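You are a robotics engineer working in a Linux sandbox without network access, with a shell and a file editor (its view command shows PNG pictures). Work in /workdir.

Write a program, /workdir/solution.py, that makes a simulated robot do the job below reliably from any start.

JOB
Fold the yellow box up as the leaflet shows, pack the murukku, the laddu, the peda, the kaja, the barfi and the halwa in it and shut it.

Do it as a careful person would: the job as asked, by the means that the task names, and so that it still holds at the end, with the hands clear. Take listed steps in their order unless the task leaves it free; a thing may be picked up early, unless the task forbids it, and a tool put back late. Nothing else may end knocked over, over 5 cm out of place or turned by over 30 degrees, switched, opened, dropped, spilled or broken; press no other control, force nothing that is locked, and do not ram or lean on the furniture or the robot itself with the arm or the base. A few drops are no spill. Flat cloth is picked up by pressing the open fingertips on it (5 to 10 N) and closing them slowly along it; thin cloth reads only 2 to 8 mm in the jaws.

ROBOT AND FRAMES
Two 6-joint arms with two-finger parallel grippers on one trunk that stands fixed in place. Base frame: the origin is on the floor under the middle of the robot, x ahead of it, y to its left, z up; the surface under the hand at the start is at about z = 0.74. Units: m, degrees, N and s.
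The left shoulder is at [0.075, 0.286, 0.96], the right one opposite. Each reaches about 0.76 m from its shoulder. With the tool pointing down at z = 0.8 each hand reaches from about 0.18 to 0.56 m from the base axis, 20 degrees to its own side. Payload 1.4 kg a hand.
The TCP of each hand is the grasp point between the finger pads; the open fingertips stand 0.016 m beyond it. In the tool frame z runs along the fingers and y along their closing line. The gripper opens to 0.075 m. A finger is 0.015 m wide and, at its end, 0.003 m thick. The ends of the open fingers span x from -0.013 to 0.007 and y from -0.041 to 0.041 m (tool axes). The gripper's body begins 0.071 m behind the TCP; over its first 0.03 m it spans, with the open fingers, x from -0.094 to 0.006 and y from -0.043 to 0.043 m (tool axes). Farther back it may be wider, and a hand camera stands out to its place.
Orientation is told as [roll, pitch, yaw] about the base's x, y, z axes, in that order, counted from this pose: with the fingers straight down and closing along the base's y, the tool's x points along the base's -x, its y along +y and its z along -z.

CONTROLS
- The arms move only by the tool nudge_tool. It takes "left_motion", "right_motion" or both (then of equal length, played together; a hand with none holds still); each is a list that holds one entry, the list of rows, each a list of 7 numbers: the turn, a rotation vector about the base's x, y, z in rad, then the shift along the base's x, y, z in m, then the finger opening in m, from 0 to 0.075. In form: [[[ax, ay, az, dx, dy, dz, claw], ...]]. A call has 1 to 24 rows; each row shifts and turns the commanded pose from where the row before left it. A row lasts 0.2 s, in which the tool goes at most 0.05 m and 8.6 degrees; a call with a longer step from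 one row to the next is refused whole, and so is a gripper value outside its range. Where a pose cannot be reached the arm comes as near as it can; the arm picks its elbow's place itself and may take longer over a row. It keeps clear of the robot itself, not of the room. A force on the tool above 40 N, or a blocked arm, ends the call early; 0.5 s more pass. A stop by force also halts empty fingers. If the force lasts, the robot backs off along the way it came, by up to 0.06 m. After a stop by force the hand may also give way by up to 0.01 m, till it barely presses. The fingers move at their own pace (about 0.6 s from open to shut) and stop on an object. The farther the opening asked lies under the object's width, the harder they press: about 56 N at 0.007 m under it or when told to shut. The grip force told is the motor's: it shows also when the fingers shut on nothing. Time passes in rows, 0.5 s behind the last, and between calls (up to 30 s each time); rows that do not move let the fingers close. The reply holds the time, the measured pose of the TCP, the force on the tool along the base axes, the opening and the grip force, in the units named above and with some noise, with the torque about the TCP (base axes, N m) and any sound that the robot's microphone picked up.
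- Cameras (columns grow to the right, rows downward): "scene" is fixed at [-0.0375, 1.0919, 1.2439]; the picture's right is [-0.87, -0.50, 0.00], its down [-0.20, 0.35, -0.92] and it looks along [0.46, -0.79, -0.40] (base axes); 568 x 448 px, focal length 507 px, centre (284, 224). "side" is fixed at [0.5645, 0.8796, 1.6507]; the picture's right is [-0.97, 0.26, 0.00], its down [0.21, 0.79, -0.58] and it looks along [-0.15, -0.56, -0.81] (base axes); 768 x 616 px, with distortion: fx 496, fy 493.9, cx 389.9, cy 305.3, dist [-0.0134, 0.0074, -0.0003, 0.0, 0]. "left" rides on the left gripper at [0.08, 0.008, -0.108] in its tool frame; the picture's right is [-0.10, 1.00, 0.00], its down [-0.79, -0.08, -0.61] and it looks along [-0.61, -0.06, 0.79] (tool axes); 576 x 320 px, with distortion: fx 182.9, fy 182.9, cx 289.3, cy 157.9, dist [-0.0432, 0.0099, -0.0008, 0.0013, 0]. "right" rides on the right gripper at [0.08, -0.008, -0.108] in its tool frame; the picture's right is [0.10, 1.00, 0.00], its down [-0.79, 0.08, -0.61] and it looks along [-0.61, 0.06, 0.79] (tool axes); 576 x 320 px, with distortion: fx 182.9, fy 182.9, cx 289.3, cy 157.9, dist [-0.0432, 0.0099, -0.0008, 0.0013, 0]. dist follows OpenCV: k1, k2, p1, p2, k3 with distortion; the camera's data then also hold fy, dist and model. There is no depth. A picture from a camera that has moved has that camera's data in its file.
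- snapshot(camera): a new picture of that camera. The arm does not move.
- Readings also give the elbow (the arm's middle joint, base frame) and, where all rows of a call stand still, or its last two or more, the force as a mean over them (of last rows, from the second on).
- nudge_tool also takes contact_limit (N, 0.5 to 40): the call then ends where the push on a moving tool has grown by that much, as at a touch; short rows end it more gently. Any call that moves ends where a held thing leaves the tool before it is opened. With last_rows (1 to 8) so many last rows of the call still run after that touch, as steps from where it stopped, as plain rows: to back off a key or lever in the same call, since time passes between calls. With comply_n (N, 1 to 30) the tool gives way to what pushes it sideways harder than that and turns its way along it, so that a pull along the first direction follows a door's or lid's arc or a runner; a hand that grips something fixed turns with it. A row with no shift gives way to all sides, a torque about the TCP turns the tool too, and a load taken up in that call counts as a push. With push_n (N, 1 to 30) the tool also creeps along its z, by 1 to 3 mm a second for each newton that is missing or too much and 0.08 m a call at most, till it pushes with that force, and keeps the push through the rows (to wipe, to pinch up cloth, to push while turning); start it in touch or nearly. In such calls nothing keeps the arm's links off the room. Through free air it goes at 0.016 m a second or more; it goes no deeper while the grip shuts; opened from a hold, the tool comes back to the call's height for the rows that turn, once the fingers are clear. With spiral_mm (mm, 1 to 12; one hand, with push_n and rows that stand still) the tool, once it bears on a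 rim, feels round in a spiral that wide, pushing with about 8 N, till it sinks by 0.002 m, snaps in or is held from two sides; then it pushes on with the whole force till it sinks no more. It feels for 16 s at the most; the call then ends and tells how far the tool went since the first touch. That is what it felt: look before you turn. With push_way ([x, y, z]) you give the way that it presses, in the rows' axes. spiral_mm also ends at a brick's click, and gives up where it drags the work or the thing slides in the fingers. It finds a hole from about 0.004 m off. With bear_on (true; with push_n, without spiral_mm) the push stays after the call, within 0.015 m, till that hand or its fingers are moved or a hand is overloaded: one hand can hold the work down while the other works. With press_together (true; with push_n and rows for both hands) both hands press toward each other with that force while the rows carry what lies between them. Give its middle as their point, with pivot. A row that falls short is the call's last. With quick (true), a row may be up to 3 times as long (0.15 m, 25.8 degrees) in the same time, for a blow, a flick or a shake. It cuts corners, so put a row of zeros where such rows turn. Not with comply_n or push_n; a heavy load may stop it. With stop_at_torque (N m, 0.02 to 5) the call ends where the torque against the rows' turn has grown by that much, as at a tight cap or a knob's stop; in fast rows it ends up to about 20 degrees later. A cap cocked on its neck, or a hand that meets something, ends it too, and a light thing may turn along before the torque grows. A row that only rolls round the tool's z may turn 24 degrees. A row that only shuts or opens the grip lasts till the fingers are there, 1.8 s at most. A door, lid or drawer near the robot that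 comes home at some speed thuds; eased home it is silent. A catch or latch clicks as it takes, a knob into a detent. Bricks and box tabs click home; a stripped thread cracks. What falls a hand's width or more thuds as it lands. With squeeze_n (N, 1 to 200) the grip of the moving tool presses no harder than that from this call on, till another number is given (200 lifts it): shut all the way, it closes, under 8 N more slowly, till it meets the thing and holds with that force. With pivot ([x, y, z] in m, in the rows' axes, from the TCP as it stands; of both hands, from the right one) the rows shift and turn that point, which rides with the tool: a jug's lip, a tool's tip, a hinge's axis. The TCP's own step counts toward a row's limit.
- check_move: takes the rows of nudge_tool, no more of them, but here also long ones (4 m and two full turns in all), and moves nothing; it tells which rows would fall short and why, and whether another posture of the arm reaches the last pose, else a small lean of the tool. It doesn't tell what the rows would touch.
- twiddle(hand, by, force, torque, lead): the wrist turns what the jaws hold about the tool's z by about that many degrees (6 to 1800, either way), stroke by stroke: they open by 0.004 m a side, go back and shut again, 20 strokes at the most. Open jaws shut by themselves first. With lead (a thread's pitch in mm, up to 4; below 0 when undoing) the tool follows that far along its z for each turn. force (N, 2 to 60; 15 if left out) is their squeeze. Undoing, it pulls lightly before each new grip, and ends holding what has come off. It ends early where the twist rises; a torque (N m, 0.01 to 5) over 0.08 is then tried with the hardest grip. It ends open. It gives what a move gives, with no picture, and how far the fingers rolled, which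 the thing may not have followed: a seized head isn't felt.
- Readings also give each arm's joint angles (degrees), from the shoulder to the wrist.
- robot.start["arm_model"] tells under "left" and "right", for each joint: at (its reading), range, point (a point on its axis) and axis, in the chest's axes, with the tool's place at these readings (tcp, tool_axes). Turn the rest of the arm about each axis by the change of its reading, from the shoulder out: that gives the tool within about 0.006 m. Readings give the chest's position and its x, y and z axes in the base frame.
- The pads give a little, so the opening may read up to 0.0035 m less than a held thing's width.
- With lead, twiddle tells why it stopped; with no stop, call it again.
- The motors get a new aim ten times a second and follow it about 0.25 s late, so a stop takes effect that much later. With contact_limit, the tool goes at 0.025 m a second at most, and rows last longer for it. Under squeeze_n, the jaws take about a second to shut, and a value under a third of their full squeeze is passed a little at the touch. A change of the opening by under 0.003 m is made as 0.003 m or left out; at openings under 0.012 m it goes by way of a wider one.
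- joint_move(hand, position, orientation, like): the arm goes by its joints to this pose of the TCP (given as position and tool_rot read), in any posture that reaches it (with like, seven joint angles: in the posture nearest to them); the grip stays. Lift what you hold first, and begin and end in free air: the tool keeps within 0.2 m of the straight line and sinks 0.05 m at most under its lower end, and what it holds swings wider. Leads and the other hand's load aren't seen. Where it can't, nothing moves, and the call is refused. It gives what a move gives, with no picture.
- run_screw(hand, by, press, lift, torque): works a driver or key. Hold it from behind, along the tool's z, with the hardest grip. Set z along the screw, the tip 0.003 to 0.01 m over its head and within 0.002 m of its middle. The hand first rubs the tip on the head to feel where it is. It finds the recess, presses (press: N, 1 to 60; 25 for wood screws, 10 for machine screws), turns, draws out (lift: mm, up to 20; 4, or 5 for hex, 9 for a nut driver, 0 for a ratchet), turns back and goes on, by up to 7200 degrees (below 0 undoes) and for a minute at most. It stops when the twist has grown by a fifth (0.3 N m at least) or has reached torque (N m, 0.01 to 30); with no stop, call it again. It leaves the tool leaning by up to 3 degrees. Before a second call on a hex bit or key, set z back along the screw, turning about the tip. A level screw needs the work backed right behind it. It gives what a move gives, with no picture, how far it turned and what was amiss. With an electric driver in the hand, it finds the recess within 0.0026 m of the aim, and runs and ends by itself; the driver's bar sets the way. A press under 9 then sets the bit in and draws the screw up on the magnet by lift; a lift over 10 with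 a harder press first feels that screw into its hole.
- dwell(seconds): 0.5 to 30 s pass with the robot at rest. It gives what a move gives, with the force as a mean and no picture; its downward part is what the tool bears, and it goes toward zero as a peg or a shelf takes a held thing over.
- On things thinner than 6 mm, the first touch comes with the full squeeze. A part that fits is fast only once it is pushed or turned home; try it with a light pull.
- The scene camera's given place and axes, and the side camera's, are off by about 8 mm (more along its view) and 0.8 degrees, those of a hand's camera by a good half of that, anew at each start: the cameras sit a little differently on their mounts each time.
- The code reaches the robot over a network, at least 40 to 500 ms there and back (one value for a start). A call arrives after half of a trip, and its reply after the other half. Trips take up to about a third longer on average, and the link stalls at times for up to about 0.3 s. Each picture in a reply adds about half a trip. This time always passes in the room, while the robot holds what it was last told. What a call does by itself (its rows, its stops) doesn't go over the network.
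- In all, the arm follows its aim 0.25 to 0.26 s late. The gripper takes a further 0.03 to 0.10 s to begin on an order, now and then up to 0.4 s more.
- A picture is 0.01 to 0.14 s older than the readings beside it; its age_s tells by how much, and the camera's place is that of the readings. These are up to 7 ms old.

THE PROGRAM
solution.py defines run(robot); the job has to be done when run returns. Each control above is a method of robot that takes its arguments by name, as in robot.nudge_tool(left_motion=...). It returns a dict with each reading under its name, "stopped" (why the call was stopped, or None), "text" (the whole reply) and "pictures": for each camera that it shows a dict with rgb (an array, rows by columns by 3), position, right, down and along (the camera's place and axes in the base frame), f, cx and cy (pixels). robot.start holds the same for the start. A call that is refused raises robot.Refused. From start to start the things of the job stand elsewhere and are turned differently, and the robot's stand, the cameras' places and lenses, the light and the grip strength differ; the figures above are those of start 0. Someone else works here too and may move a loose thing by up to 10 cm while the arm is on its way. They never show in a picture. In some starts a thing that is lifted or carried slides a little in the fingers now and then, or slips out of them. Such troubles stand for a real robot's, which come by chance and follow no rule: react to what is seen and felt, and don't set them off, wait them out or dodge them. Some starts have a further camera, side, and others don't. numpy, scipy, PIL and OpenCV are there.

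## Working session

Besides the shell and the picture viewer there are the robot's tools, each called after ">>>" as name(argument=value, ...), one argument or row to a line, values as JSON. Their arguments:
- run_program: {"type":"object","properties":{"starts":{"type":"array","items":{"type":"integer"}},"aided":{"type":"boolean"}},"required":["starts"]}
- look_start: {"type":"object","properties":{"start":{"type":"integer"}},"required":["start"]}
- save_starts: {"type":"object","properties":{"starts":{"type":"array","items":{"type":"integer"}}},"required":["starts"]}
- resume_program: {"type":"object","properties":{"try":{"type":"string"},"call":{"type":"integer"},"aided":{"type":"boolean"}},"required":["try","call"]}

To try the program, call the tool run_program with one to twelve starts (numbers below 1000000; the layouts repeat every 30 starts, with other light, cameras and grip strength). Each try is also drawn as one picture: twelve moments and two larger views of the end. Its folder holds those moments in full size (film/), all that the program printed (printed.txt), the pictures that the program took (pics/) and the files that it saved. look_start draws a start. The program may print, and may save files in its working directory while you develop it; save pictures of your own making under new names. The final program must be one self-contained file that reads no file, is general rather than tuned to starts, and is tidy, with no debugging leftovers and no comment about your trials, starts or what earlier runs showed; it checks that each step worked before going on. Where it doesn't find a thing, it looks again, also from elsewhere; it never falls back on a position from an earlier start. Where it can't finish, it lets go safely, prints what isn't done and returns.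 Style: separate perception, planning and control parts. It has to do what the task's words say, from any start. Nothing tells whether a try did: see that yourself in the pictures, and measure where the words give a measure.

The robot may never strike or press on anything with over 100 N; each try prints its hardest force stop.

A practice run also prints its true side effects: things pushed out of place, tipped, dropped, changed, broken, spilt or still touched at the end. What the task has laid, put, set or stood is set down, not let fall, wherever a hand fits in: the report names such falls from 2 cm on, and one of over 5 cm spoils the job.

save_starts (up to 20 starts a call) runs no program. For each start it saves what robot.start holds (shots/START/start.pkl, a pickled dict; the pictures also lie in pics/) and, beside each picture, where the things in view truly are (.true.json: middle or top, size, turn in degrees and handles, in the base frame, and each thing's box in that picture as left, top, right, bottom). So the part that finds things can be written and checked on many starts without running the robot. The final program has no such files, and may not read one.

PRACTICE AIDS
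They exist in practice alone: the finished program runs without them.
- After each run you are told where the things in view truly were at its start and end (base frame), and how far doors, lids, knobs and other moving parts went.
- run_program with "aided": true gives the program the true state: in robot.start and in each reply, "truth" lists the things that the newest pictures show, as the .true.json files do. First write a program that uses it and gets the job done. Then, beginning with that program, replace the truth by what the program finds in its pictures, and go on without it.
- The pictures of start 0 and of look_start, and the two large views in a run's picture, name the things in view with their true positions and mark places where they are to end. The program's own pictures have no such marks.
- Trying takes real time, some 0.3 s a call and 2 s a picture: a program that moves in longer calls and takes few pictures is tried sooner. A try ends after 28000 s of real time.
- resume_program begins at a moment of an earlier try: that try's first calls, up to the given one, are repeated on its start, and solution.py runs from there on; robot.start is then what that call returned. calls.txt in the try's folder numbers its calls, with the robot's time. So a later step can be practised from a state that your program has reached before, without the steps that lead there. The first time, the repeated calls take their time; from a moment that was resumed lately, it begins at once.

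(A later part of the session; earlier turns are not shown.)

```bash
cd /workdir && cat src/a_base.py src/c_plan.py
```

```text
"""Fold the yellow snack box, pack the six sweets into it and shut it."""
import copy
import itertools

import cv2
import numpy as np
from scipy.spatial.distance import cdist
from scipy.spatial.transform import Rotation

# ======================================================================== geometry and models
# Poses are 4 x 4 matrices, lengths are in m and angles in degrees. Leading axes hold batches.

X, Y, Z = np.eye(3)
HANDS = ("left", "right")
TABLE_Z = 0.74
WIDE = 0.075        # largest finger opening
TIP = 0.016         # from the TCP to the fingertips


def norm(v):
    return np.linalg.norm(v, axis=-1)


def unit(v):
    return np.asarray(v, float) / np.maximum(norm(v), 1e-12)[..., None]


def cross(a, b):
    a, b = np.asarray(a), np.asarray(b)
    return a[..., [1, 2, 0]] * b[..., [2, 0, 1]] - a[..., [2, 0, 1]] * b[..., [1, 2, 0]]


def wrap(angle, period=360.0):
    return (angle + period / 2) % period - period / 2


def bearing(x, y):
    return np.degrees(np.arctan2(y, x))


def shift(x=0.0, y=0.0, z=0.0):
    offset = np.stack(np.broadcast_arrays(x, y, z), -1)
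    pose = np.tile(np.eye(4), offset.shape[:-1] + (1, 1))
    pose[..., :3, 3] = offset
    return pose


def turn(axis, angle):
    spin = np.zeros((4, 4))
    spin[:3, :3] = cross(np.eye(3), unit(axis))
    angle = np.radians(angle)[..., None, None]
    return np.eye(4) + np.sin(angle) * spin + (1 - np.cos(angle)) * (spin @ spin)


def turn_by(vector):
    return turn(vector, norm(vector))


def turn_between(first, second):
    """Rotation vector (degrees, base axes) that takes the first pose's axes to the second's."""
    return Rotation.from_matrix(second[:3, :3] @ first[:3, :3].T).as_rotvec(degrees=True)


def inverse(pose):
    return np.linalg.inv(pose)


def apply(pose, points):
    """One point, or rows of points, carried by a pose."""
    points = np.asarray(points, float)
    offset = pose[..., :3, 3] if points.ndim == 1 else pose[..., None, :3, 3]
    return points @ np.swapaxes(pose[..., :3, :3], -1, -2) + offset


def between(first, second, step=0.03, angle=6.0):
    """Even steps from the first pose (left out) to the second."""
    way, spin = second[:3, 3] - first[:3, 3], turn_between(first, second)
    count = int(np.ceil(max(1.0, norm(way) / step, norm(spin) / angle)))
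    parts = np.arange(1, count + 1) / count
    poses = turn(spin, parts * norm(spin)) @ first
    poses[:, :3, 3] = first[:3, 3] + parts[:, None] * way
    return poses


DOWN = turn(Y, 180.0)   # the tool with its fingers straight down


class Arm:
    """Kinematics of one arm. Its poses are those of the point between the fingertips, in tool axes."""

    JOINTS = [0, 1, 3, 4, 5, 6]
    NEUTRAL = np.array([0.0, 0.0, 90.0, 0.0, 90.0, 0.0])       # upper arm upright, the rest straight ahead
    SAG = np.array([0.0, 0.05, 0.0, 0.56, 0.6, 0.0])           # degrees that a link bends per N m
    PLAY = np.array([0.17, 0.07, 0.0, 0.03, 0.09, 0.07])       # degrees that a link trails its motor
    STIFFNESS = np.array([80.0, 85.0, 85.0, 14.0, 12.0, 10.0])  # N m per rad
    WEIGHTS = np.array([0.0, 12.7, 8.8, 4.4, 3.4, 5.4])        # N
    # Errors: joint zeros (6), shift and tilt of the base (3 + 2), shift and turn of the camera (3 + 3).
    ERROR_MEAN = np.r_[np.zeros(10), -0.5, np.zeros(6)]
    ERROR_SPREAD = np.r_[0.3, 0.5, 0.5, 3.0, 0.6, 2.5, 0.010, 0.005, 0.005, 0.4, 0.4, [0.005] * 3, [0.35] * 3]

    def __init__(self, description, chest):
        self.limits = np.array(description["range"], float)[self.JOINTS]
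        self.zero = np.array(description["at"], float)[self.JOINTS]
        self.points = apply(chest, np.array(description["point"], float)[self.JOINTS])
        self.axes = unit(np.array(description["axis"], float)[self.JOINTS] @ chest[:3, :3].T)
        tool = shift(*description["tcp"])
        tool[:3, :3] = Rotation.from_matrix(np.array(description["tool_axes"], float).T).as_matrix()
        self.tool = chest @ tool @ shift(z=TIP)
        self.tool, self.axes, self.points = self.chain(self.NEUTRAL)[:3]
        self.zero = self.NEUTRAL
        self.errors = self.ERROR_MEAN.copy()

    def chain(self, q):
        """The tool's pose, the joints' axes and points on them, and each link's motion from neutral."""
        link, links = np.eye(4), []
        for joint, (axis, point) in enumerate(zip(self.axes, self.points)):
            motion = turn(axis, q[..., joint] - self.zero[joint])
            motion[..., :3, 3] = point - motion[..., :3, :3] @ point
            link = link @ motion
            links.append(link)
        links = np.stack(links, -3)
        axes = (links[..., :3, :3] @ self.axes[..., None])[..., 0]
        points = (links[..., :3, :3] @ self.points[..., None])[..., 0] + links[..., :3, 3]
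        return link @ self.tool, axes, points, links

    def unchain(self, pose):
        """Joint angles for a pose, elbow up. Beyond the arm's reach the elbow's angle passes its limit."""
        base, shoulder, elbow, bend = self.points[:4]
        wrist = np.array([self.points[4, 0], *self.points[5, 1:]])
        motion = pose @ inverse(self.tool)
        reach = apply(motion, wrist) - base
        swing = bearing(reach[..., 0], reach[..., 1])
        hand = turn(Z, -swing) @ motion
        pitch = bearing(hand[..., 0, 0], -hand[..., 2, 0])
        yaw = np.degrees(np.arcsin(np.clip(hand[..., 1, 0], -1.0, 1.0)))
        roll = bearing(hand[..., 1, 1], -hand[..., 1, 2])
        first, upper, fore, last = (v[0] - 1j * v[2] for v in (shoulder - base, elbow - shoulder, bend - elbow, wrist - bend))
        span = norm(reach[..., :2]) - 1j * reach[..., 2] - first - last * np.exp(1j * np.radians(pitch))
        cosine = (abs(span) ** 2 - abs(upper) ** 2 - abs(fore) ** 2) / (2 * abs(upper) * abs(fore))
        knee = np.arccos(np.clip(cosine, -1.0, 1.0)) - np.angle(fore / upper)
        lift = np.degrees(np.angle(span / (upper + fore * np.exp(1j * knee))))
        knee = np.degrees(knee)
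        angles = np.stack([swing, lift, knee, wrap(pitch - lift - knee), yaw, roll], -1)
        return self.NEUTRAL + angles * np.sign(self.axes.sum(1))

    def angles(self, pose):
        """Like unchain, without what the small skews of the axes leave over."""
        q = self.unchain(pose)
        return q + wrap(q - self.unchain(self.chain(q)[0]))

    def sag(self, q):
        pose, axes, points = self.chain(q)[:3]
        centres = np.concatenate([(points[..., :3, :] + points[..., 1:4, :]) / 2, points[..., 4:, :],
                                  apply(pose, [[-0.044, 0.0, -0.101]])], -2)
        beyond = np.triu(np.ones((6, 6))) * self.WEIGHTS
        return self.SAG * (axes * cross(beyond @ centres - beyond.sum(1)[:, None] * points, -Z)).sum(-1)

    def give(self, q, force):
        """How far the command has to lie beyond q for the fingertips to push with this force."""
        pose, axes, points = self.chain(q)[:3]
        torques = (cross(axes, pose[..., None, :3, 3] - points) * np.asarray(force)[..., None, :]).sum(-1)
        return np.degrees(torques / self.STIFFNESS) + self.SAG * torques

    def mount(self, errors):
        return shift(*(self.points[0] + errors[6:9])) @ turn_by([*errors[9:11], 0.0]) @ shift(*-self.points[0])

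    def pose(self, q, way=0.0, errors=None):
        """The true pose when the motors read q, having last turned that way."""
        errors = self.errors if errors is None else errors
        return self.mount(errors) @ self.chain(q + errors[:6] + self.sag(q) - self.PLAY * way)[0]

    def solve(self, pose):
        """What the motors read when the tool truly has this pose."""
        q = self.angles(inverse(self.mount(self.errors)) @ pose) - self.errors[:6]
        return q - self.sag(q)

    def room(self, q):
        """Degrees left to the nearest joint limit."""
        return np.minimum(q - self.limits[:, 0], self.limits[:, 1] - q).min(-1)


CARD = 0.003        # thickness of the card


def mirrored(half):
    return half + [(r, -t) for r, t in half[::-1]]


def pattern():
    """The blank in mm. For each panel: its parent, its hinge's place, the way it points, and its outline.

    The box's x runs from the front wall to the lid. A panel's own x runs out from its hinge, its y along
    the hinge and its z out of its inner face.
    """
    panels = {
        "floor": (None, 0.0, 0.0, 0, mirrored([(-85.0, -95.0), (85.0, -95.0)])),
        "front wall": ("floor", -86.6, 0.0, 180, mirrored([(0.0, -96.0), (50.9, -96.0)])),
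        "wall top": ("front wall", -137.5, 0.0, 180, mirrored([(0.0, -94.2), (6.8, -94.2)])),
        "inner wall": ("wall top", -144.3, 0.0, 180, mirrored(
            [(0.0, -94.2), (50.0, -91.5), (50.0, -72.0), (52.9, -71.0), (52.9, -37.0), (50.0, -36.0)])),
        "back wall": ("floor", 86.8, 0.0, 0, mirrored([(0.0, -96.0), (50.7, -96.0)])),
        "lid": ("back wall", 137.5, 0.0, 0, mirrored([(0.0, -92.2), (164.5, -92.2)])),
        "tuck flap": ("lid", 302.0, 0.0, 0, mirrored([(0.0, -87.7), (43.0, -75.7)])),
    }
    ear = [(0.0, 3.0), (60.0, 3.0), (60.0, 39.5), (40.5, 49.8), (0.0, 49.8)]
    wing = [(0.0, 7.2), (1.8, 7.2), (16.3, 14.0), (32.3, 32.5), (43.1, 55.5), (43.1, 141.5), (0.0, 158.2)]
    for name, side in (("left", 1), ("right", -1)):
        panels[name + " side"] = ("floor", 0.0, side * 96.5, side * 90, mirrored([(0.0, -85.0), (51.5, -85.0)]))
        panels[name + " front ear"] = (name + " side", -83.0, side * 96.5, 180, [(r, -side * t) for r, t in ear])
        panels[name + " back ear"] = (name + " side", 83.0, side * 96.5, 0, [(r, side * t) for r, t in ear])
        panels[name + " wing"] = ("lid", 137.5, side * 92.2, side * 90, [(r, -side * t) for r, t in wing])
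    return panels


class Box:
    """The box as a tree of flat panels: where it lies and how far each hinge is folded."""

    PARENT = {name: panel[0] for name, panel in pattern().items()}
    FLAT = {name: shift(u / 1000, v / 1000, CARD / 2) @ turn(Z, way) for name, (_, u, v, way, _) in pattern().items()}
    OUTLINE = {name: np.array(panel[4]) / 1000 for name, panel in pattern().items()}

    def __init__(self, pose, angles=None):
        self.pose = pose
        self.angles = dict.fromkeys(self.PARENT, 0.0) | (angles or {})

    def folded(self, angles):
        return Box(self.pose, self.angles | angles)

    def frame(self, name, angle=None):
        """A panel's pose, if need be at other angles of its own hinge."""
        parent = self.PARENT[name]
        if parent is None:
            return self.pose @ self.FLAT[name]
        angle = self.angles[name] if angle is None else angle
        return self.frame(parent) @ inverse(self.FLAT[parent]) @ self.FLAT[name] @ turn(-Y, angle)


# ======================================================================== planning

class Failure(Exception):
    """A step did not work."""


class Block:
    """An obstacle: the space between two corners in some frame."""

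    def __init__(self, pose, low, high):
        self.half = (np.array(high) - low) / 2
        self.into = inverse(pose @ shift(*(low + self.half)))

    def gaps(self, balls):
        beyond = np.abs(apply(self.into, balls[..., :3])) - self.half
        return norm(np.maximum(beyond, 0.0)) + np.minimum(beyond.max(-1), 0.0) - balls[..., 3]


def panel_blocks(box, without=()):
    return [Block(box.frame(name), [*outline.min(0), -CARD / 2], [*outline.max(0), CARD / 2])
            for name, outline in Box.OUTLINE.items()
            if name not in without and apply(box.frame(name), np.c_[outline, 0 * outline[:, 0]])[:, 2].max() > TABLE_Z + 0.01]


STAND = Block(np.eye(4), [-0.4, -0.6, 0.84], [0.16, 0.6, 0.89])
# Balls (x, y, z, radius) that cover one finger and the rest of a hand, from the point between the fingertips.
FINGER = np.array([(0, 2, -3, 3), (-4, 3, -14, 6), (-2, 5, -30, 6), (-18, 5, -30, 6), (-3, 8, -50, 8), (-22, 8, -50, 8),
                   (-40, 6, -50, 7), (-6, 10, -72, 11), (-33, 10, -72, 11), (-60, 8, -72, 9), (-84, 4, -76, 6)]) / 1000
PALM = np.array([(x, y, -97, 14) for x in (-76, -44, -10) for y in (-29, 0, 29)]
                + [(-44, 0, z, 31) for z in (-125, -155, -185, -215)]
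                + [(-82, 0, -118, 16), (10, 0, -132, 9), (35, 0, -132, 9), (60, 0, -132, 9), (88, 0, -134, 20)]) / 1000


def gripper_balls(opening):
    finger = FINGER + np.multiply.outer(opening, [[0.0, 0.5, 0.0, 0.0]])
    return np.concatenate([finger, finger * [1, -1, 1, 1], np.broadcast_to(PALM, finger.shape[:-2] + PALM.shape)], -2)


def arm_balls(arm, q, opening, mount=np.eye(4)):
    """Balls that cover a hand and its arm."""
    pose, _, points, links = arm.chain(q)
    gripper = gripper_balls(np.broadcast_to(opening, q.shape[:-1]))
    parts = np.linspace(0.0, 1.0, 6)[:, None]
    centres = [apply(pose, gripper[..., :3]), apply(links[..., 3, :, :], arm.points[4] + [[0, 0, 0.026], [-0.04, 0, 0.026]]),
               points[..., 3:4, :] * (1 - parts) + points[..., 2:3, :] * parts,
               points[..., 2:3, :] * (1 - parts) + points[..., 1:2, :] * parts]
    centres = apply(mount, np.concatenate(centres, -2))
    radii = np.r_[FINGER[:, 3], FINGER[:, 3], PALM[:, 3], 0.037, 0.03, [0.04] * 6, [0.044] * 6]
    return np.concatenate([centres, np.broadcast_to(radii[:, None], centres.shape[:-1] + (1,))], -1)


def ball_gaps(balls, others):
    """Distance from each ball to the nearest of the others."""
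    others = others.reshape(-1, 4)
    nearest = (cdist(balls.reshape(-1, 4)[:, :3], others[:, :3]) - others[:, 3]).min(1)
    return nearest.reshape(balls.shape[:-1]) - balls[..., 3]


class Postures:
    """A batch of postures of one arm, both as it truly stands and as the robot takes it to be commanded."""

    def __init__(self, arm, q, opening=0.0, force=np.zeros(3)):
        command = q + arm.give(q, force)
        self.true = arm_balls(arm, q + arm.errors[:6], opening, arm.mount(arm.errors))
        self.told = arm_balls(arm, command, opening)
        self.room = np.minimum(np.minimum(arm.room(q), arm.room(command)), np.minimum(q[..., 2] - 24.0, q[..., 1] + 60.0))

    def slack(self, blocks):
        """Free space in m round each posture. A degree to a joint's limit counts as a millimetre."""
        hand = self.told[..., :-12, :]
        own = norm(hand[..., None, :3] - self.told[..., None, -5:, :3]) - hand[..., 3:] - 0.036
        gaps = [(self.room[..., None] - 3.0) / 1000, own.min(-1), STAND.gaps(hand) - 0.004,
                STAND.gaps(self.true[..., :-12, :]), np.where(self.true[..., 3] > 0.0065, self.true[..., 2] - self.true[..., 3] - TABLE_Z, 1.0)]
        return np.concatenate(gaps + [block.gaps(self.true) for block in blocks], -1).min(-1)

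    def slack_to(self, other):
        return np.minimum(ball_gaps(self.true, other.true), ball_gaps(self.told, other.told) - 0.005).min(-1)

    def __getitem__(self, which):
        part = copy.copy(self)
        part.true, part.told, part.room = self.true[which], self.told[which], self.room[which]
        return part


def leaning(ahead=0.0, left=0.0, yaw=0.0):
    """Tool axes with the fingers pointing down, and ahead and to the left by these angles."""
    return turn(X, left) @ turn(-Y, ahead) @ turn(Z, yaw) @ DOWN


def grid(*values):
    return [np.array(column, float) for column in zip(*itertools.product(*values))]


def placed(axes, points):
    """Poses with these axes at these points."""
    poses = axes + 0.0 * np.asarray(points)[..., :1, None]
    poses[..., :3, 3] = points
    return poses


def merit(slack, enough=0.015):
    return np.where(slack > 0.0, np.sqrt(np.clip(slack / enough, 0.0, 1.0)), -np.inf)


def bulge(axes, way, depth=0.0):
    """How far the shut fingers stand out that way from the point between their tips, down to some depth."""
    ends = np.array([(x, y, 0.0) for x in (-0.006, 0.006) for y in (-0.004, 0.004)])
    above = np.array([(x, y * (0.004 + 0.2 * depth), -depth) for x in (-0.006 - 0.6 * depth, 0.005) for y in (-1, 1)])
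    return ((np.asarray(way)[..., None, :] @ axes[..., :3, :3]) * np.vstack([ends, above])).sum(-1).max(-1)[..., None]


class Options:
    """Ways in which a hand could do one thing: paths of poses, rated by the free space round them."""

    def __init__(self, hand, paths, costs, blocks, opening=0.0, force=np.zeros(3), keep=150):
        count = paths.shape[1]
        some = np.unique(np.linspace(0, count - 1, 9).round().astype(int))
        q = hand.arm.solve(paths[:, some])
        reached = np.flatnonzero(hand.arm.room(q).min(1) > 3.0)
        postures = Postures(hand.arm, q[reached], np.broadcast_to(opening, count)[some], np.broadcast_to(force, (count, 3))[some])
        scores = merit(postures.slack(blocks).min(1)) - costs[reached]
        order = np.argsort(-scores)[:min(keep, np.isfinite(scores).sum())]
        self.hand, self.numbers, self.scores, self.postures = hand, reached[order], scores[order], postures[order]
        self.paths = paths[self.numbers]


def best_pair(choices, task):
    """Of pairs of options for the two hands, the two paths that go best together."""
    best, top = None, -np.inf
    for first, second in choices:
        for k, score in enumerate(first.scores[:25] if len(second.scores) else ()):
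            if score + second.scores[0] + 1.0 <= top:
                break
            totals = score + second.scores + merit(second.postures.slack_to(first.postures[k]).min(1), 0.025)
            if totals.max() > top:
                best, top = ((first, k), (second, totals.argmax())), totals.max()
    if best is None:
        raise Failure("the hands have no room to " + task)
    best_pair.log = (top, best)
    return [(options.hand, options.paths[k]) for options, k in best]


def press_poses(pose, spots):
    """Poses of shut fingers that stand on these spots of the flat card, and how awkward each is."""
    ahead, left, yaw = grid((0, 15, 30, 42), (-40, -27, -14, 0, 14, 27, 40), (-100, -65, -30, 0, 30, 65, 100))
    axes = (pose @ leaning(ahead, left, yaw))[:, None]
    points = apply(pose, np.c_[spots, np.full(len(spots), CARD)])
    poses = placed(axes, points + bulge(axes, -Z) * Z).reshape(-1, 4, 4)
    return poses, 0.8 * (1.0 + poses[:, 2, 2]) + np.repeat(np.abs(yaw), len(spots)) / 2000


def route(arm, start, goal, opening, blocks, other):
    """Joint angles of a free way from start to goal, or None."""
    def raised(q, heights):
        return arm.solve(shift(z=heights) @ arm.pose(q))

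    def slack(q):
        postures = Postures(arm, q, opening)
        return np.minimum(postures.slack(blocks), postures.slack_to(other))

    heights = grid((0.0, 0.04, 0.09, 0.15), (0.0, 0.04, 0.09, 0.15))
    corners = np.stack([raised(start, heights[0]), raised(goal, heights[1])], 1)
    detours = np.tile(corners, (8, 1, 1)) + np.random.default_rng(0).normal(0.0, 15.0, (8 * len(corners), 1, 6))
    parts = np.linspace(0.0, 1.0, 10)[:, None]
    for vias in (corners, detours):
        ways = np.concatenate([np.broadcast_to(start, vias[:, :1].shape), vias, np.broadcast_to(goal, vias[:, :1].shape)], 1)
        q = (ways[:, :-1, None] * (1 - parts) + ways[:, 1:, None] * parts).reshape(len(ways), -1, 6)
        ends = [slack(end) - 0.003 + 0.0007 * norm(q - end) for end in (start, goal)]
        spare = (slack(q) - np.minimum(0.012, np.minimum(*ends))).min(1)
        score = np.where(spare > -0.006, 10000 * np.minimum(spare, 0.002) - norm(np.diff(ways, axis=1)).sum(1), -np.inf)
        if np.isfinite(score.max()):
            return ways[score.argmax(), 1:]
    return None
```

```bash
cd /workdir && cat src/d_control.py src/e_job.py
```

```text
# ======================================================================== control

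class Hand:
    """One arm: turns wanted true poses into rows of nudge_tool, making up for the joints' friction."""

    def __init__(self, name, start):
        chest = shift(*start["chest position"])
        chest[:3, :3] = Rotation.from_matrix(np.array(start["chest axes"], float).T).as_matrix()
        self.name = name
        self.side = 1 if name == "left" else -1
        self.arm = Arm(start["arm_model"][name], chest)
        self.lag = np.array([0.3, 1.1, 0.9, 0.8, 0.85, 0.65])     # degrees that a joint trails its command
        self.way = np.zeros(6)                                     # the way each joint last turned
        self.read(start)
        self.grip = float(np.clip(self.opening, 0.0, WIDE))
        self.restart()

    def restart(self):
        """Take the measured pose as the commanded one, as the robot does after a stop."""
        self.aim = self.command = self.q                           # joint angles last wanted and commanded
        self.push = np.zeros(3)                                    # force last wanted
        self.sent = self.arm.chain(self.q)[0] @ shift(z=-TIP)      # pose last commanded
        self.rows = []

    def read(self, reply):
        tcp = shift(*reply[self.name + "_position"])
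        tcp[:3, :3] = Rotation.from_euler("xyz", reply[self.name + "_tool_rot"], degrees=True).as_matrix()
        self.q = self.arm.angles(tcp @ DOWN @ shift(z=TIP))
        self.opening = reply[self.name + "_grip_width"]
        self.force = np.array(reply[self.name + "_force"], float)

    def pose(self):
        """Where the fingertips are, with the links bent by what the motors' lag says they push."""
        lag = self.command - self.q
        torques = Arm.STIFFNESS * np.radians(lag - np.clip(lag, -self.lag, self.lag))
        return self.arm.pose(self.q - Arm.SAG * torques, self.way)

    def tip(self):
        return self.pose()[:3, 3]

    def goal(self):
        return self.arm.pose(self.aim)

    def postures(self):
        return Postures(self.arm, self.aim, self.grip, self.push)

    def add_row(self, q, push):
        """Queue the row that takes the joints to q while the fingertips push with that force."""
        self.way = np.clip(self.way + (q - self.aim) / 0.06, -1.0, 1.0)
        self.command = np.clip(q + self.lag * self.way + self.arm.give(q, push),
                               self.arm.limits[:, 0] + 1.2, self.arm.limits[:, 1] - 1.2)
        tcp = self.arm.chain(self.command)[0] @ shift(z=-TIP)
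        self.rows.append([*np.radians(turn_between(self.sent, tcp)), *(tcp - self.sent)[:3, 3], self.grip])
        self.aim, self.sent, self.push = q, tcp, push

    def to(self, pose=None, grip=None, force=np.zeros(3), step=0.03, rows=1):
        """Queue a straight move to a pose, during which the push changes evenly to the one given."""
        poses = between(self.goal(), self.goal() if pose is None else pose, step)
        path = np.vstack([self.aim, self.aim if pose is None else self.arm.solve(poses)])
        if self.arm.room(path[1:]).min() < 0.5:
            raise Failure(f"out of reach {self.name} {path[self.arm.room(path).argmin()].round()}")
        self.grip = self.grip if grip is None else float(grip)
        before, count = self.push, max(rows, len(poses))
        for part in np.arange(1, count + 1) / count:
            q = np.array([np.interp(part, np.linspace(0.0, 1.0, len(path)), angles) for angles in path.T])
            self.add_row(q, before + (force - before) * part)
        return self

    def swing(self, way):
        """Queue a move by the joints through these postures."""
        for q in way:
            count = max(np.abs(q - self.aim).max() / 7.0, norm((self.arm.pose(q) - self.goal())[:3, 3]) / 0.035)
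            for step in np.linspace(self.aim, q, int(np.ceil(count - 0.01)) + 1)[1:]:
                self.add_row(step, np.zeros(3))
        return self


class Rig:
    """The robot: both hands and the cameras."""

    def __init__(self, robot):
        self.robot = robot
        self.left, self.right = self.hands = [Hand(name, robot.start) for name in HANDS]

    def other(self, hand):
        return self.right if hand is self.left else self.left

    def play(self, rest=1, **options):
        """Run the queued rows of one or both hands together, followed by some rows at rest."""
        moving = [hand for hand in self.hands if hand.rows]
        if not moving:
            return None
        count = max(len(hand.rows) for hand in moving) + rest
        table = np.array([hand.rows + [[0.0] * 6 + [hand.grip]] * (count - len(hand.rows)) for hand in moving])
        splits = np.ceil(np.maximum(norm(table[..., :3]) / 0.148, norm(table[..., 3:6]) / 0.049).max(0) + 1e-9)
        table[..., :6] /= splits[:, None]
        table = np.repeat(table, splits.astype(int), axis=1)
        for first in range(0, table.shape[1], 24):
            motions = {hand.name + "_motion": [part[first:first + 24].tolist()] for hand, part in zip(moving, table)}
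            reply = self.robot.nudge_tool(**motions, **options)
            for hand in self.hands:
                hand.rows = []
                hand.read(reply)
            short = [f"{key}: {reply[key]}" for key in reply if "out of reach" in key]
            if short:
                raise Failure(short[0])
            if reply["stopped"]:
                for hand in self.hands:
                    hand.restart()
                raise Failure(str(reply["stopped"]))
        return reply

    def parked(self, hand):
        return shift(0.29, 0.38 * hand.side, 0.95) @ leaning(15.0, 0.0, 20.0 * hand.side)

    def bring(self, goals, blocks):
        """Take the hands through free air to their poses, one after the other, making way if need be."""
        moves = list(goals.items())
        parks = [(hand, self.parked(hand)) for hand in self.hands if norm(hand.push) == 0.0]
        plans = [moves, moves[::-1]] + [[park] + order for order in (moves, moves[::-1]) for park in parks if park[0] is not order[0][0]]
        for plan in plans:
            standing, ways = {hand: hand.postures() for hand in self.hands}, []
            at = {hand: hand.aim for hand in self.hands}
            for hand, pose in plan:
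                way = route(hand.arm, at[hand], hand.arm.solve(pose), hand.grip, blocks, standing[self.other(hand)])
                if way is None:
                    break
                at[hand], standing[hand] = way[-1], Postures(hand.arm, way[-1], hand.grip)
                ways.append((hand, way))
            else:
                for hand, way in ways:
                    hand.swing(way)
                    self.play()
                return
        raise Failure("no free way for the hands")


# ======================================================================== the job

HOLD = 16.0         # N with which one hand holds the floor down


class Job:
    def __init__(self, rig):
        self.rig = rig
        self.box = None
        self.room = []

    def blocks(self, without=()):
        return self.room + panel_blocks(self.box, without)

    def follow(self, hand, poses, ways, extra, push, most, step, grips=None):
        """Push a flap along a path, feeling out the force that it takes. Gives the index that was reached."""
        points = poses[:, :3, 3]
        along = np.r_[0.0, np.cumsum(norm(np.diff(points, axis=0)))]
        reached, stalls = 0, 0
        while along[reached] < along[-1] - 0.2 * step and stalls < 4:
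            aim = min(np.searchsorted(along, along[reached] + step), len(points) - 1)
            hand.to(poses[aim], None if grips is None else grips[aim], extra[aim] + push * ways[aim], rows=3)
            self.rig.tag = f'{aim}/{len(points) - 1} t{push:.1f}'  # DEV
            self.rig.play()
            off = norm(points - hand.tip())
            if off.min() > 0.025:
                break
            stalls = stalls + 1 if along[off.argmin()] < along[reached] + 0.002 else 0
            reached = off.argmin()
            push = np.clip(push + 130.0 * (along[aim] - along[reached]), 0.0, most)
        return reached

    def shut_fingers(self):
        for hand in self.rig.hands:
            if hand.grip > 0.0:
                hand.to(grip=0.0, rows=4)
        self.rig.play()

    def slide(self, target, spots):
        """Slide the box to another pose under the fingertips of both hands."""
        rig, options = self.rig, []
        moves = between(self.box.pose, target, 0.008, 2.0) @ inverse(self.box.pose)
        for hand in rig.hands:
            poses, costs = press_poses(self.box.pose, np.array(spots) * [1, hand.side])
            free = Options(hand, poses[:, None], costs, self.blocks(), keep=400)
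            paths = np.concatenate([free.paths, moves[-1] @ free.paths], 1)
            options.append(Options(hand, paths, 1.0 - free.scores, self.room))
        chosen = best_pair([options[::-1]], "slide the box")
        rig.bring({hand: shift(z=0.06) @ path[0] for hand, path in chosen}, self.blocks())
        for hand, path in chosen:
            hand.to(shift(z=0.012) @ path[0], rows=3).to(path[0], rows=3).to(force=-4.0 * Z, rows=2)
            for move in moves:
                hand.to(move @ path[0], force=1.8 * unit((path[1] - path[0])[:3, 3]) - 4.0 * Z)
        rig.play()
        for hand, path in chosen:
            hand.to(force=-4.0 * Z, rows=2).to(rows=2).to(shift(z=0.07) @ path[1], step=0.015)
        rig.play()
        self.box.pose = target

    def hold_and_reach(self, paths, costs, grips, forces, touched, spots, task):
        """Choose a hand and one of the paths for it, and have the other hand hold the floor down meanwhile."""
        rig = self.rig
        holds, awkward = press_poses(self.box.pose, spots)
        (worker, path), (helper, (hold,)) = best_pair(
            [(Options(hand, paths, costs, self.blocks(touched), grips, forces),
              Options(rig.other(hand), holds[:, None], awkward, self.blocks(), force=-HOLD * Z)) for hand in rig.hands], task)
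        rig.robot.say('PLAN', task, worker.name, round(best_pair.log[0], 2), [(o.numbers[k], round(o.scores[k], 2)) for o, k in best_pair.log[1]])  # DEV
        rig.bring({helper: shift(z=0.06) @ hold, worker: shift(z=0.05) @ path[0]}, self.blocks())
        helper.to(shift(z=0.012) @ hold, rows=3).to(hold, rows=3).to(force=-HOLD * Z, rows=4)
        rig.play()
        return worker, helper, path

    def let_go(self, helper):
        helper.to(force=-5.0 * Z, rows=2).to(rows=2).to(shift(z=0.06) @ helper.goal(), step=0.015)
        self.rig.play()

    def raise_side(self, name):
        """Ratchet a side up by its edge, then crease it so far over that it springs back to upright."""
        rig, side = self.rig, 1 if name == "left side" else -1
        out = self.box.frame(name, 0.0)[:3, 0]

        def stroke(axes, first, last):
            angles = np.arange(first, last + 0.5)
            depth = min(0.0515 * np.sin(np.radians(first)), 0.015)
            flap = self.box.frame(name, angles)
            points = apply(flap, [0.0515, side * 0.03, -CARD / 2]) - depth * np.where(angles[:, None] < 90, Z, flap[:, :3, 0])
            inward = np.interp(angles, (10, 25, 50, 80, 100), (11.0, 9.0, 4.0, 2.0, 0.5)) if depth > 0.003 else np.full(len(angles), 16.0)
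            ways = flap[:, :3, 2] * np.minimum(1.0, (angles - first) / (12 + 0.6 * first))[:, None]
            return placed(axes, points + 0.004 * out + bulge(axes, -Z) * Z), ways, -inward[:, None] * flap[:, :3, 0]

        ahead = np.arange(0.0, 41.0, 5.0)
        paths, ways, extra = stroke((self.box.pose @ leaning(ahead, -2.0 * side))[:, None], 0.0, 140.0)
        paths[:, 0, :3, 3] += 0.008 * out
        worker, helper, path = self.hold_and_reach(paths, ahead / 60, 0.0, 6.0 * ways + extra * np.linspace(1, 0, len(extra))[:, None] ** 2, (name,),
                                                   [(u, -side * 0.025) for u in (-0.06, -0.03, 0.0)], "raise the " + name)
        for _ in range(6):
            first = self.box.angles[name]
            last = 24.0 + 3.0 * first if first < 17.0 else 142.0
            poses, ways, extra = stroke(path[0], first, last)
            aside, down = shift(*(0.008 * out)), -3.0 * Z * (first < 10.0)
            worker.to(aside @ poses[0], step=0.008).to(force=down, rows=2)
            worker.to(poses[0], force=extra[0] / 4 + down, rows=2).to(force=extra[0] + down, rows=3)
            helper.to(force=extra[0] * [-0.5, -0.5, 0.0] - HOLD * Z, rows=len(worker.rows))
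            rig.play()
            reached = self.follow(worker, poses, ways, extra, 6.0 if last < 90 else 5.0, 9.0 if last < 90 else 7.0, 0.011 if last < 90 else 0.014)
            if first + reached > 90.0:
                for k in np.linspace(reached, max(0, int(70 - first)), 5).astype(int):
                    worker.to(poses[k])
                worker.to(aside @ aside @ worker.goal())
            else:
                worker.to(placed(poses[0], [*(poses[0, :2, 3] + 0.016 * out[:2]), poses[reached, 2, 3]]), rows=5)
            helper.to(force=-HOLD * Z, rows=4)
            rig.play()
            self.box.angles[name] = max(first, 0.6 * (first + reached - 12.0))
            if self.box.angles[name] > 70.0:
                break
        worker.to(shift(z=0.04) @ worker.goal())
        self.let_go(helper)

    def fold_ear(self, name):
        """Sweep an ear round, far enough for it to spring back to nearly a right angle."""
        rig = self.rig
        flap = self.box.frame(name, np.arange(self.box.angles[name] - 20.0, 141.0, 4.0))
        ways = flap[:, :3, 2]
        ahead, left, yaw = grid((0, 12, 24, 34), (-24, -12, 0, 12, 24), (-100, -70, -35, 0, 35, 70, 100))
        axes = (self.box.pose @ leaning(ahead, left, yaw))[:, None]
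        points = apply(flap, [0.04, np.sign(flap[0, 2, 1]) * 0.03, -CARD / 2])
        paths = placed(axes, points - bulge(axes, ways, 0.02) * ways)
        side = -np.sign(apply(inverse(self.box.pose), points[0]))
        worker, helper, path = self.hold_and_reach(
            paths, 3.0 * (1.0 + axes[:, 0, 2, 2]), 0.0, 2.0 * ways, (name, Box.PARENT[name]),
            [(u, side[1] * v) for u in (-0.06, -0.02, 0.02, 0.06) for v in (0.02, 0.05)], "fold the " + name)
        worker.to(path[0], step=0.012)
        rig.play()
        reached = self.follow(worker, path, ways, 0.0 * ways, 1.5, 4.0, 0.022)
        for k in np.linspace(reached, max(0, reached - 20), 5).astype(int):
            worker.to(path[k])
        worker.to(shift(z=0.05) @ worker.goal(), step=0.015)
        rig.play()
        self.let_go(helper)
        self.box.angles[name] = 78.0

    def roll_front(self):
        """Raise the front wall by its free edge, roll that over the ears and pinch it home."""
        rig, pose = self.rig, self.box.pose
        ahead = pose[:3, 0]

        def stroke(axes, first, last):
            angles = np.arange(first, last + 0.5)
            boxes = [self.box.folded({"front wall": min(a, 90.0), "wall top": np.clip(a - 90.0, 0.0, 90.0),
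                                      "inner wall": max(a - 180.0, 0.0)}) for a in angles]
            flap = np.array([box.frame("inner wall") for box in boxes])
            depth = min(0.108 * np.sin(np.radians(first)), 0.015)
            points = apply(flap, [0.05, 0.0, -CARD / 2]) - depth * np.where(angles[:, None] < 90, Z, flap[:, :3, 0])
            inside = apply(inverse(pose), points)[:, 0] + 0.0881
            grips = np.where(angles < 180, np.interp(angles, (100, 170), (0.0, 0.064)), inside + np.interp(angles, (180, 205, 230), (0.02, 0.015, 0.0)))
            points -= (grips / 2 + np.interp(angles, (170, 190), (0.004, 0.0)))[:, None] * ahead
            inward = np.interp(angles, (10, 30, 60, 90, 130, 190, 220), (8.0, 7.0, 3.0, 1.0, -1.0, -2.0, -2.0))
            ways = flap[:, :3, 2] * (np.minimum(1.0, (angles - first) / 18.0) * np.interp(angles, (90, 110), (1.0, 2.2)))[:, None]
            ways = np.where(angles[:, None] < 200, ways, -2.2 * Z)
            return placed(axes, points + bulge(axes, -Z) * Z), ways, -inward[:, None] * flap[:, :3, 0], grips

        left, yaw = grid((-24, -16, -8, 0, 8, 16, 24), (-90, 90))
        paths, ways, extra, grips = stroke((pose @ leaning(2.0, left, yaw))[:, None], 0.0, 270.0)
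        paths[:, 0, :3, 3] -= 0.012 * ahead
        paths[:, 200:, 2, 3] += 0.012
        worker, helper, path = self.hold_and_reach(
            paths, np.abs(left) / 80, grips, 3.0 * ways + extra, ("front wall", "wall top", "inner wall", "left front ear", "right front ear"),
            [(u, v) for u in (-0.02, 0.02, 0.06) for v in (-0.05, -0.025, 0.025, 0.05)], "roll the front wall")
        for _ in range(4):
            first = self.box.angles["front wall"]
            last = 34.0 if first < 5.0 else 262.0
            poses, ways, extra, grips = stroke(path[0], first, last)
            aside, down = shift(*(-0.012 * ahead)), -3.0 * Z * (first < 8.0)
            worker.to(aside @ poses[0], step=0.008).to(force=down, rows=2)
            worker.to(poses[0], force=extra[0] / 2 + down, rows=2).to(force=1.3 * extra[0] + down, rows=3)
            rig.play()
            reached = self.follow(worker, poses, ways, extra, 3.0, 6.0, 0.016, grips)
            if last > 90.0:
                break
            worker.to(placed(poses[0], [*(poses[0, :2, 3] - 0.016 * ahead[:2]), poses[reached, 2, 3]]), rows=5)
            rig.play()
            self.box.angles["front wall"] = max(first, 0.6 * (first + reached - 19.0))
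        rig.snap(helper.name); save(rig)  # DEV
        worker.to(poses[-1], 0.0, -5.0 * Z, rows=5)
        rig.play()
        worker.to(rows=2).to(grip=0.04, rows=3).to(shift(z=0.07) @ worker.goal(), step=0.015)
        rig.play()
        self.let_go(helper)
```

```bash
cd /workdir && cat dev/devtools.py dev/steps.py dev/exp_9.py tools/exp.sh tools/dry.py
```

```text
import pickle, sys, time, os
np.set_printoptions(precision=1, suppress=True, linewidth=220)
class Spy:
    """wraps the robot: remembers truth, logs"""
    def __init__(s, robot):
        s.r = robot; s.start = robot.start; s.Refused = robot.Refused; s.T = {}; s.now = {}; s.n = 0; s.note(robot.start); s.out = open('log.txt', 'w'); s.last = robot.start; s.shown = {}
    def note(s, r):
        if 'truth' in r: s.now = {t['name'].replace('yellow box ', '').replace('lid wing', 'wing'): t for t in r['truth']}; s.T.update(s.now)
    def say(s, *a): print(*a, file=s.out, flush=True)
    def __getattr__(s, name):
        def call(**kw):
            r = getattr(s.r, name)(**kw); s.n += 1; s.note(r)
            if 't' in r: s.last = r
            return r
        return call
    def angles(s):
        b = s.now.get('yellow box'); items = {}
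        if b: items['box'] = f"{b['centre'][0]*1000:.0f},{b['centre'][1]*1000:.0f},{b['centre'][2]*1000-741:.0f} y{b['yaw']+90:.0f} t{b['tilt']}"
        for n, t in sorted(s.now.items()):
            if 'now' in t: items[n] = f"{''.join(w[0] for w in n.split())}={round(t['now'], 1 if 0.5 < abs(t['now']) < 25 else None)}"
        out = [v for k, v in items.items() if s.shown.get(k, v[:v.find('=')] + '=0') != v]; s.shown.update(items)
        return '| ' + ' '.join(out)
def fmt(v, d=0): return ','.join(f'{x:.{d}f}' for x in v)
class DevRig(Rig):
    tag = ''; frame = np.eye(4); data = []
    def play(s, rest=1, **kw):
        moving = [h for h in s.hands if h.rows]; r = Rig.play(s, rest, **kw); I = inverse(s.frame)
        if r is None: return
        s.tag = s.tag or sys._getframe(1).f_code.co_name
        extra = {k: str(v)[:90] for k, v in r.items() if not k.startswith(('left_', 'right_', 'chest', 'left j', 'right j', 'stops so', 'stopped in')) and k not in ('text', 't', 'truth', 'pictures') and v}
        txt = ''
        for h in moving:
            a, b = I @ h.goal(), I @ h.pose()
            txt += f" {h.name[0]} {fmt(a[:3,3]*1000)} e {fmt((b-a)[:3,3]*1000)} {norm(turn_between(a,b)):.0f}d F {fmt(I[:3,:3]@h.force)} g{h.opening*1000:.0f}"
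            s.data.append((h.name, h.q, h.aim, h.command, h.way, h.force, r[h.name + '_moment'], s.tag))
        s.robot.say(f"#{s.robot.n} {s.tag}{txt}", s.robot.angles(), extra or '')
        pickle.dump(s.data, open('data.pkl', 'wb')); s.tag = ''
        return r
    def snap(s, *cams):
        for c in cams:
            r = s.robot.snapshot(camera=c); a = s.robot.angles()
            if len(a) > 2: s.robot.say(f'#{s.robot.n} snap', c, a)
            pickle.dump((c, r['pictures'][c], {h.name: (h.q, h.way, h.opening) for h in s.hands}, s.robot.now, dict(s.robot.T)), open(f'snap{s.robot.n:04d}.pkl', 'wb'))
        return r['pictures'][c]
    def box(s, **exp):
        T = s.robot.T; b = T['yellow box']
        box = Box(shift(b['centre'][0], b['centre'][1], TABLE_Z) @ turn(Z, b['yaw'] + 90.0), {n: T[n]['now'] for n in Box.PARENT if n in T and 'now' in T[n]})
        for n in Box.PARENT:
            k = ''.join(w[0] for w in n.split())
            if k in exp and ('fake' in s.robot.last or n not in T): box.angles[n] = exp[k]
        s.frame = box.pose; return box
def setup(robot, start=0, state=None):
    spy = Spy(robot); errs, Rb, c = pickle.load(open(f'/workdir/dev/cal{start}.pkl', 'rb'))
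    if state: spy.start = pickle.load(open(f'/workdir/shots/{start}/start.pkl', 'rb'))
    rig = DevRig(spy)
    for h in rig.hands:
        e = errs[h.name].copy(); i = [0, 1, 2, 3, 4, 5, 9, 10, 14, 15, 16]; e[i] = np.degrees(e[i]); e[8] -= 0.003; h.arm.errors = e
    rig.frame = shift(*c); rig.frame[:3, :3] = Rb
    if state:
        spy.n, st, T, rig.frame = pickle.load(open('/workdir/runs/' + state, 'rb')); spy.T = T | spy.T
        for h in rig.hands: h.__dict__.update(st[h.name])
    return rig
def save(rig):
    pickle.dump((rig.robot.n, {h.name: {k: v for k, v in h.__dict__.items() if k != 'arm'} for h in rig.hands}, rig.robot.T, rig.frame), open(f'state{rig.robot.n}.pkl', 'wb')); rig.robot.say('SAVED', rig.robot.n)
def mm(x=0, y=0, z=0): return shift(x / 1000, y / 1000, z / 1000)
def guarded(f):
    def run(robot):
        try: f(robot)
        except Failure as e: print('FAIL', e)
    return run
def devjob(robot, start=9, state=None, **exp):
    rig = setup(robot, start, state); job = Job(rig); T = rig.robot.T; t = T['pink tray']; P = shift(*t['centre'][:2], TABLE_Z) @ turn(Z, t['yaw'] + 90.0)
    job.room = [Block(P, [-.14, -.1, 0], [.14, .1, .014]), Block(P, [-.115, -.07, 0], [.115, .075, .04]), Block(np.eye(4), [.45, P[1, 3] + .53, .7], [.8, 1.2, 1.02])]
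    def look():
        old = job.box; rig.snap('side'); job.box = rig.box(**exp)
        if old and 'fake' in rig.robot.last: job.box = old
        elif old: job.box.angles = {n: job.box.angles[n] if n in rig.robot.now else a for n, a in old.angles.items()}
        rig.frame = job.box.pose
    job.look = look; job.box = rig.box(**exp)
    return job, rig
def go(rig, tag, **kw): rig.tag = tag; return rig.play(**kw)
def grasp(r, t, slant=0, flip=0):
    """in a flap's frame; slant>0: fingers point toward +y; flip=0: camera toward -y"""
    return mm(r, t, 0) @ turn(Z, -slant) @ np.array([[0, 0, -1, 0], [-1, 0, 0, 0], [0, 1, 0, 0], [0, 0, 0, 1.]]) @ turn(Z, 180. * flip)
@guarded
def run(robot):
    job, rig = devjob(robot); L, R = rig.hands; job.shut_fingers()
    y = float(os.environ.get('BY', 0.145))
    if 'BY' in os.environ:
        job.box.pose = shift(0.36, y, 0.74)
        for b in job.room: b.into = b.into @ shift(y=0.145 - y)
    job.slide(shift(0.36, y, 0.74), [(-0.04, 0.12), (0.02, 0.12)]); job.look()
    for n in ('right side', 'left side'): job.raise_side(n); job.look()
    save(rig)
    for n in ('right front ear', 'left front ear', 'right back ear', 'left back ear'): job.fold_ear(n); job.look()
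    save(rig)
    job.slide(shift(0.425, y - 0.02, 0.74), [(u, 0.05) for u in (-0.06, -0.02, 0.02, 0.06)]); job.look(); save(rig)
    job.roll_front(); job.look(); save(rig)
#!/bin/bash
# exp.sh name [start] < body : builds a dev solution.py and dry-runs it
cd /workdir; cat > dev/exp_$1.py; cat src/a_base.py src/c_plan.py src/d_control.py src/e_job.py dev/devtools.py dev/steps.py dev/exp_$1.py > solution.py; python3 tools/dry.py $2
"""dry run of a dev solution against a perfect fake robot: shows reach problems and crashes"""
import sys,os,pickle,builtins
sys.path.insert(0,'/workdir/tools'); from rect import truth
S={}; exec(compile(open('/workdir/solution.py').read(),'/workdir/solution.py','exec'),S); np=S['np']; Rot=S['Rotation']
s=int(sys.argv[1]) if len(sys.argv)>1 else 9
class Fake:
    Refused=RuntimeError
    def __init__(f):
        f.start=pickle.load(open(f'/workdir/shots/{s}/start.pkl','rb')); f.n=0
        if 'state=' not in open('/workdir/solution.py').read().split('def run(robot)')[-1]: f.start['truth']=list(truth(s).values())
    def snapshot(f,camera): return {'pictures':{camera:{}}}
    def nudge_tool(f,**kw): f.n+=1; return {'stopped':None,'t':0,'left_moment':0,'right_moment':0,'fake':1}
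read=S['Hand'].read
def rd(h,r):
    if 'fake' in r: h.q=h.aim; h.opening=h.grip
    else: read(h,r)
S['Hand'].read=rd
seen=[]; 
def pr(*a,**k):
    if 'file' in k: return builtins.print(*a,**k)
    if len(seen)<14 and (F.n,a[:2]) not in seen: seen.append((F.n,a[:2])); builtins.print(F.n,*a)
S['print']=pr
os.makedirs('/tmp/dry',exist_ok=True); os.chdir('/tmp/dry'); F=Fake(); S['run'](F); print('calls',F.n)
```

>>> run_program(
  starts=[9],
  aided=true,
)

```text
start 9: the program ran to its end; ended at 5 s after 2 calls; force stops 0; side effects: none; picture: runs/018_start9/film.png
truly, at the start (base frame, m): yellow box middle [0.363, 0.128, 0.741], turned -82.0 degrees; murukku middle [0.351, -0.092, 0.753], turned -106.0 degrees; yellow box inside top [0.364, 0.128, 0.743], turned -82.0 degrees; laddu middle [0.349, -0.181, 0.761], turned -99.0 degrees; peda middle [0.437, -0.093, 0.753], turned -92.0 degrees; kaja middle [0.435, -0.183, 0.753], turned -85.0 degrees; barfi middle [0.523, -0.095, 0.753], turned -78.0 degrees; halwa middle [0.521, -0.185, 0.754], turned -71.0 degrees; yellow box right front ear middle [0.267, -0.008, 0.741], turned to -0.0 degrees (shut 90.0, open 0.0); yellow box front wall middle [0.251, 0.113, 0.741], turned to -0.0 degrees (shut 90.0, open 0.0); yellow box wall top middle [0.223, 0.109, 0.741], turned to -0.0 degrees (shut 90.0, open 0.0); yellow box inner wall middle [0.195, 0.105, 0.741], turned to -0.0 degrees (shut 90.0, open 0.0); yellow box right side middle [0.379, 0.006, 0.741], turned to 0.0 degrees (shut 90.0, open 0.0); pink tray middle [0.436, -0.138, 0.747], turned -91.0 degrees; dishcloth middle [0.356, -0.447, 0.759], its own corners [[0.314, -0.424, 0.741], [0.311, -0.503, 0.747], [0.453, -0.494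, 0.742], [0.5, -0.372, 0.741]], 27% lying open; yellow box left front ear middle [0.235, 0.234, 0.741], turned to -0.0 degrees (shut 90.0, open 0.0)
truly, at the end (base frame, m): yellow box middle [0.363, 0.128, 0.741], turned -82.0 degrees; murukku middle [0.351, -0.092, 0.753], turned -106.0 degrees; yellow box inside top [0.364, 0.128, 0.743], turned -82.0 degrees; laddu middle [0.349, -0.181, 0.761], turned -99.0 degrees; peda middle [0.437, -0.093, 0.753], turned -92.0 degrees; kaja middle [0.435, -0.183, 0.753], turned -85.0 degrees; barfi middle [0.523, -0.095, 0.753], turned -78.0 degrees; halwa middle [0.521, -0.185, 0.754], turned -71.0 degrees; yellow box right side middle [0.379, 0.006, 0.741], turned to 0.0 degrees (shut 90.0, open 0.0); yellow box right back ear middle [0.49, 0.021, 0.741], turned to 0.0 degrees (shut 90.0, open 0.0); pink tray middle [0.436, -0.138, 0.747], turned -91.0 degrees; yellow box right front ear middle [0.267, -0.008, 0.741], turned to -0.0 degrees (shut 90.0, open 0.0); yellow box back wall middle [0.474, 0.142, 0.741], turned to -0.0 degrees (shut 90.0, open 0.0); yellow box front wall middle [0.251, 0.113, 0.741], turned to -0.0 degrees (shut 90.0, open 0.0); yellow box wall top middle [0.223, 0.109, 0.741], turned to -0.0 degrees (shut 90.0, open 0.0); yellow box inner wall middle [0.195, 0.105, 0.741], turned to -0.0 degrees (shut 90.0, open 0.0)
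truly, parts that move: yellow box right front ear turns from 90 (shut) to 0 (open) degrees: -0 at the start, -0 to -0 on the way, -0 at the end; yellow box front wall turns from 90 (shut) to 0 (open) degrees: -0 at the start, -0 to -0 on the way, -0 at the end; yellow box wall top turns from 90 (shut) to 0 (open) degrees: -0 at the start, -0 to -0 on the way, -0 at the end; yellow box inner wall turns from 90 (shut) to 0 (open) degrees: -0 at the start, -0 to -0 on the way, -0 at the end; yellow box right side turns from 90 (shut) to 0 (open) degrees: 0 at the start, 0 to 0 on the way, 0 at the end; yellow box left front ear turns from 90 (shut) to 0 (open) degrees: -0 at the start, -0 to -0 on the way, -0 at the end; yellow box right back ear turns from 90 (shut) to 0 (open) degrees: 0 at the start, 0 to 0 on the way, 0 at the end; yellow box back wall turns from 90 (shut) to 0 (open) degrees: -0 at the start, -0 to -0 on the way, -0 at the end
FAIL right hand out of reach, approached as far as the arm can: row 8 (row 8: the arm would meet the other arm; short by 0.009 m and 0.0 degrees)
```

```bash
cd /workdir && cat runs/018_start9/log.txt; cat runs/018_start9/calls.txt | cut -c1-900; python3 - <<'E'
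import pickle
d=pickle.load(open('shots/9/start.pkl','rb'))
for k in d:
    if k.startswith(('left','right')): print(k,d[k])
E
```

```text
#1 shut_fingers l -108,-81,194 e -0,-0,0 0d F -0,-1,0 g0 r -101,-358,193 e 0,-0,0 0d F -0,0,0 g0 | 363,128,0 y8 t0 
1 2.5 s nudge_tool
2 5.0 s nudge_tool
left_position [0.2703, 0.041, 0.9527]
left_tool_rot [-0.1, -0.7, -0.8]
left_force [-0.8, 0.1, -0.3]
left_moment [0.0, 0.05, -0.01]
left_grip_width 0.075
left_grasp_force 0.0
left_joint angles [45.8, 19.7, 0.0, 87.4, 72.3, 90.5, 45.0]
left_elbow [0.136, 0.2221, 1.2078]
right_position [0.3121, -0.2406, 0.9501]
right_tool_rot [0.5, 0.1, 0.4]
right_force [0.5, 0.1, 0.3]
right_moment [-0.02, 0.01, 0.0]
right_grip_width 0.075
right_grasp_force 0.0
right_joint angles [11.1, 7.0, 0.0, 104.1, 69.0, 89.5, 10.7]
right_elbow [0.111, -0.29, 1.2222]
```

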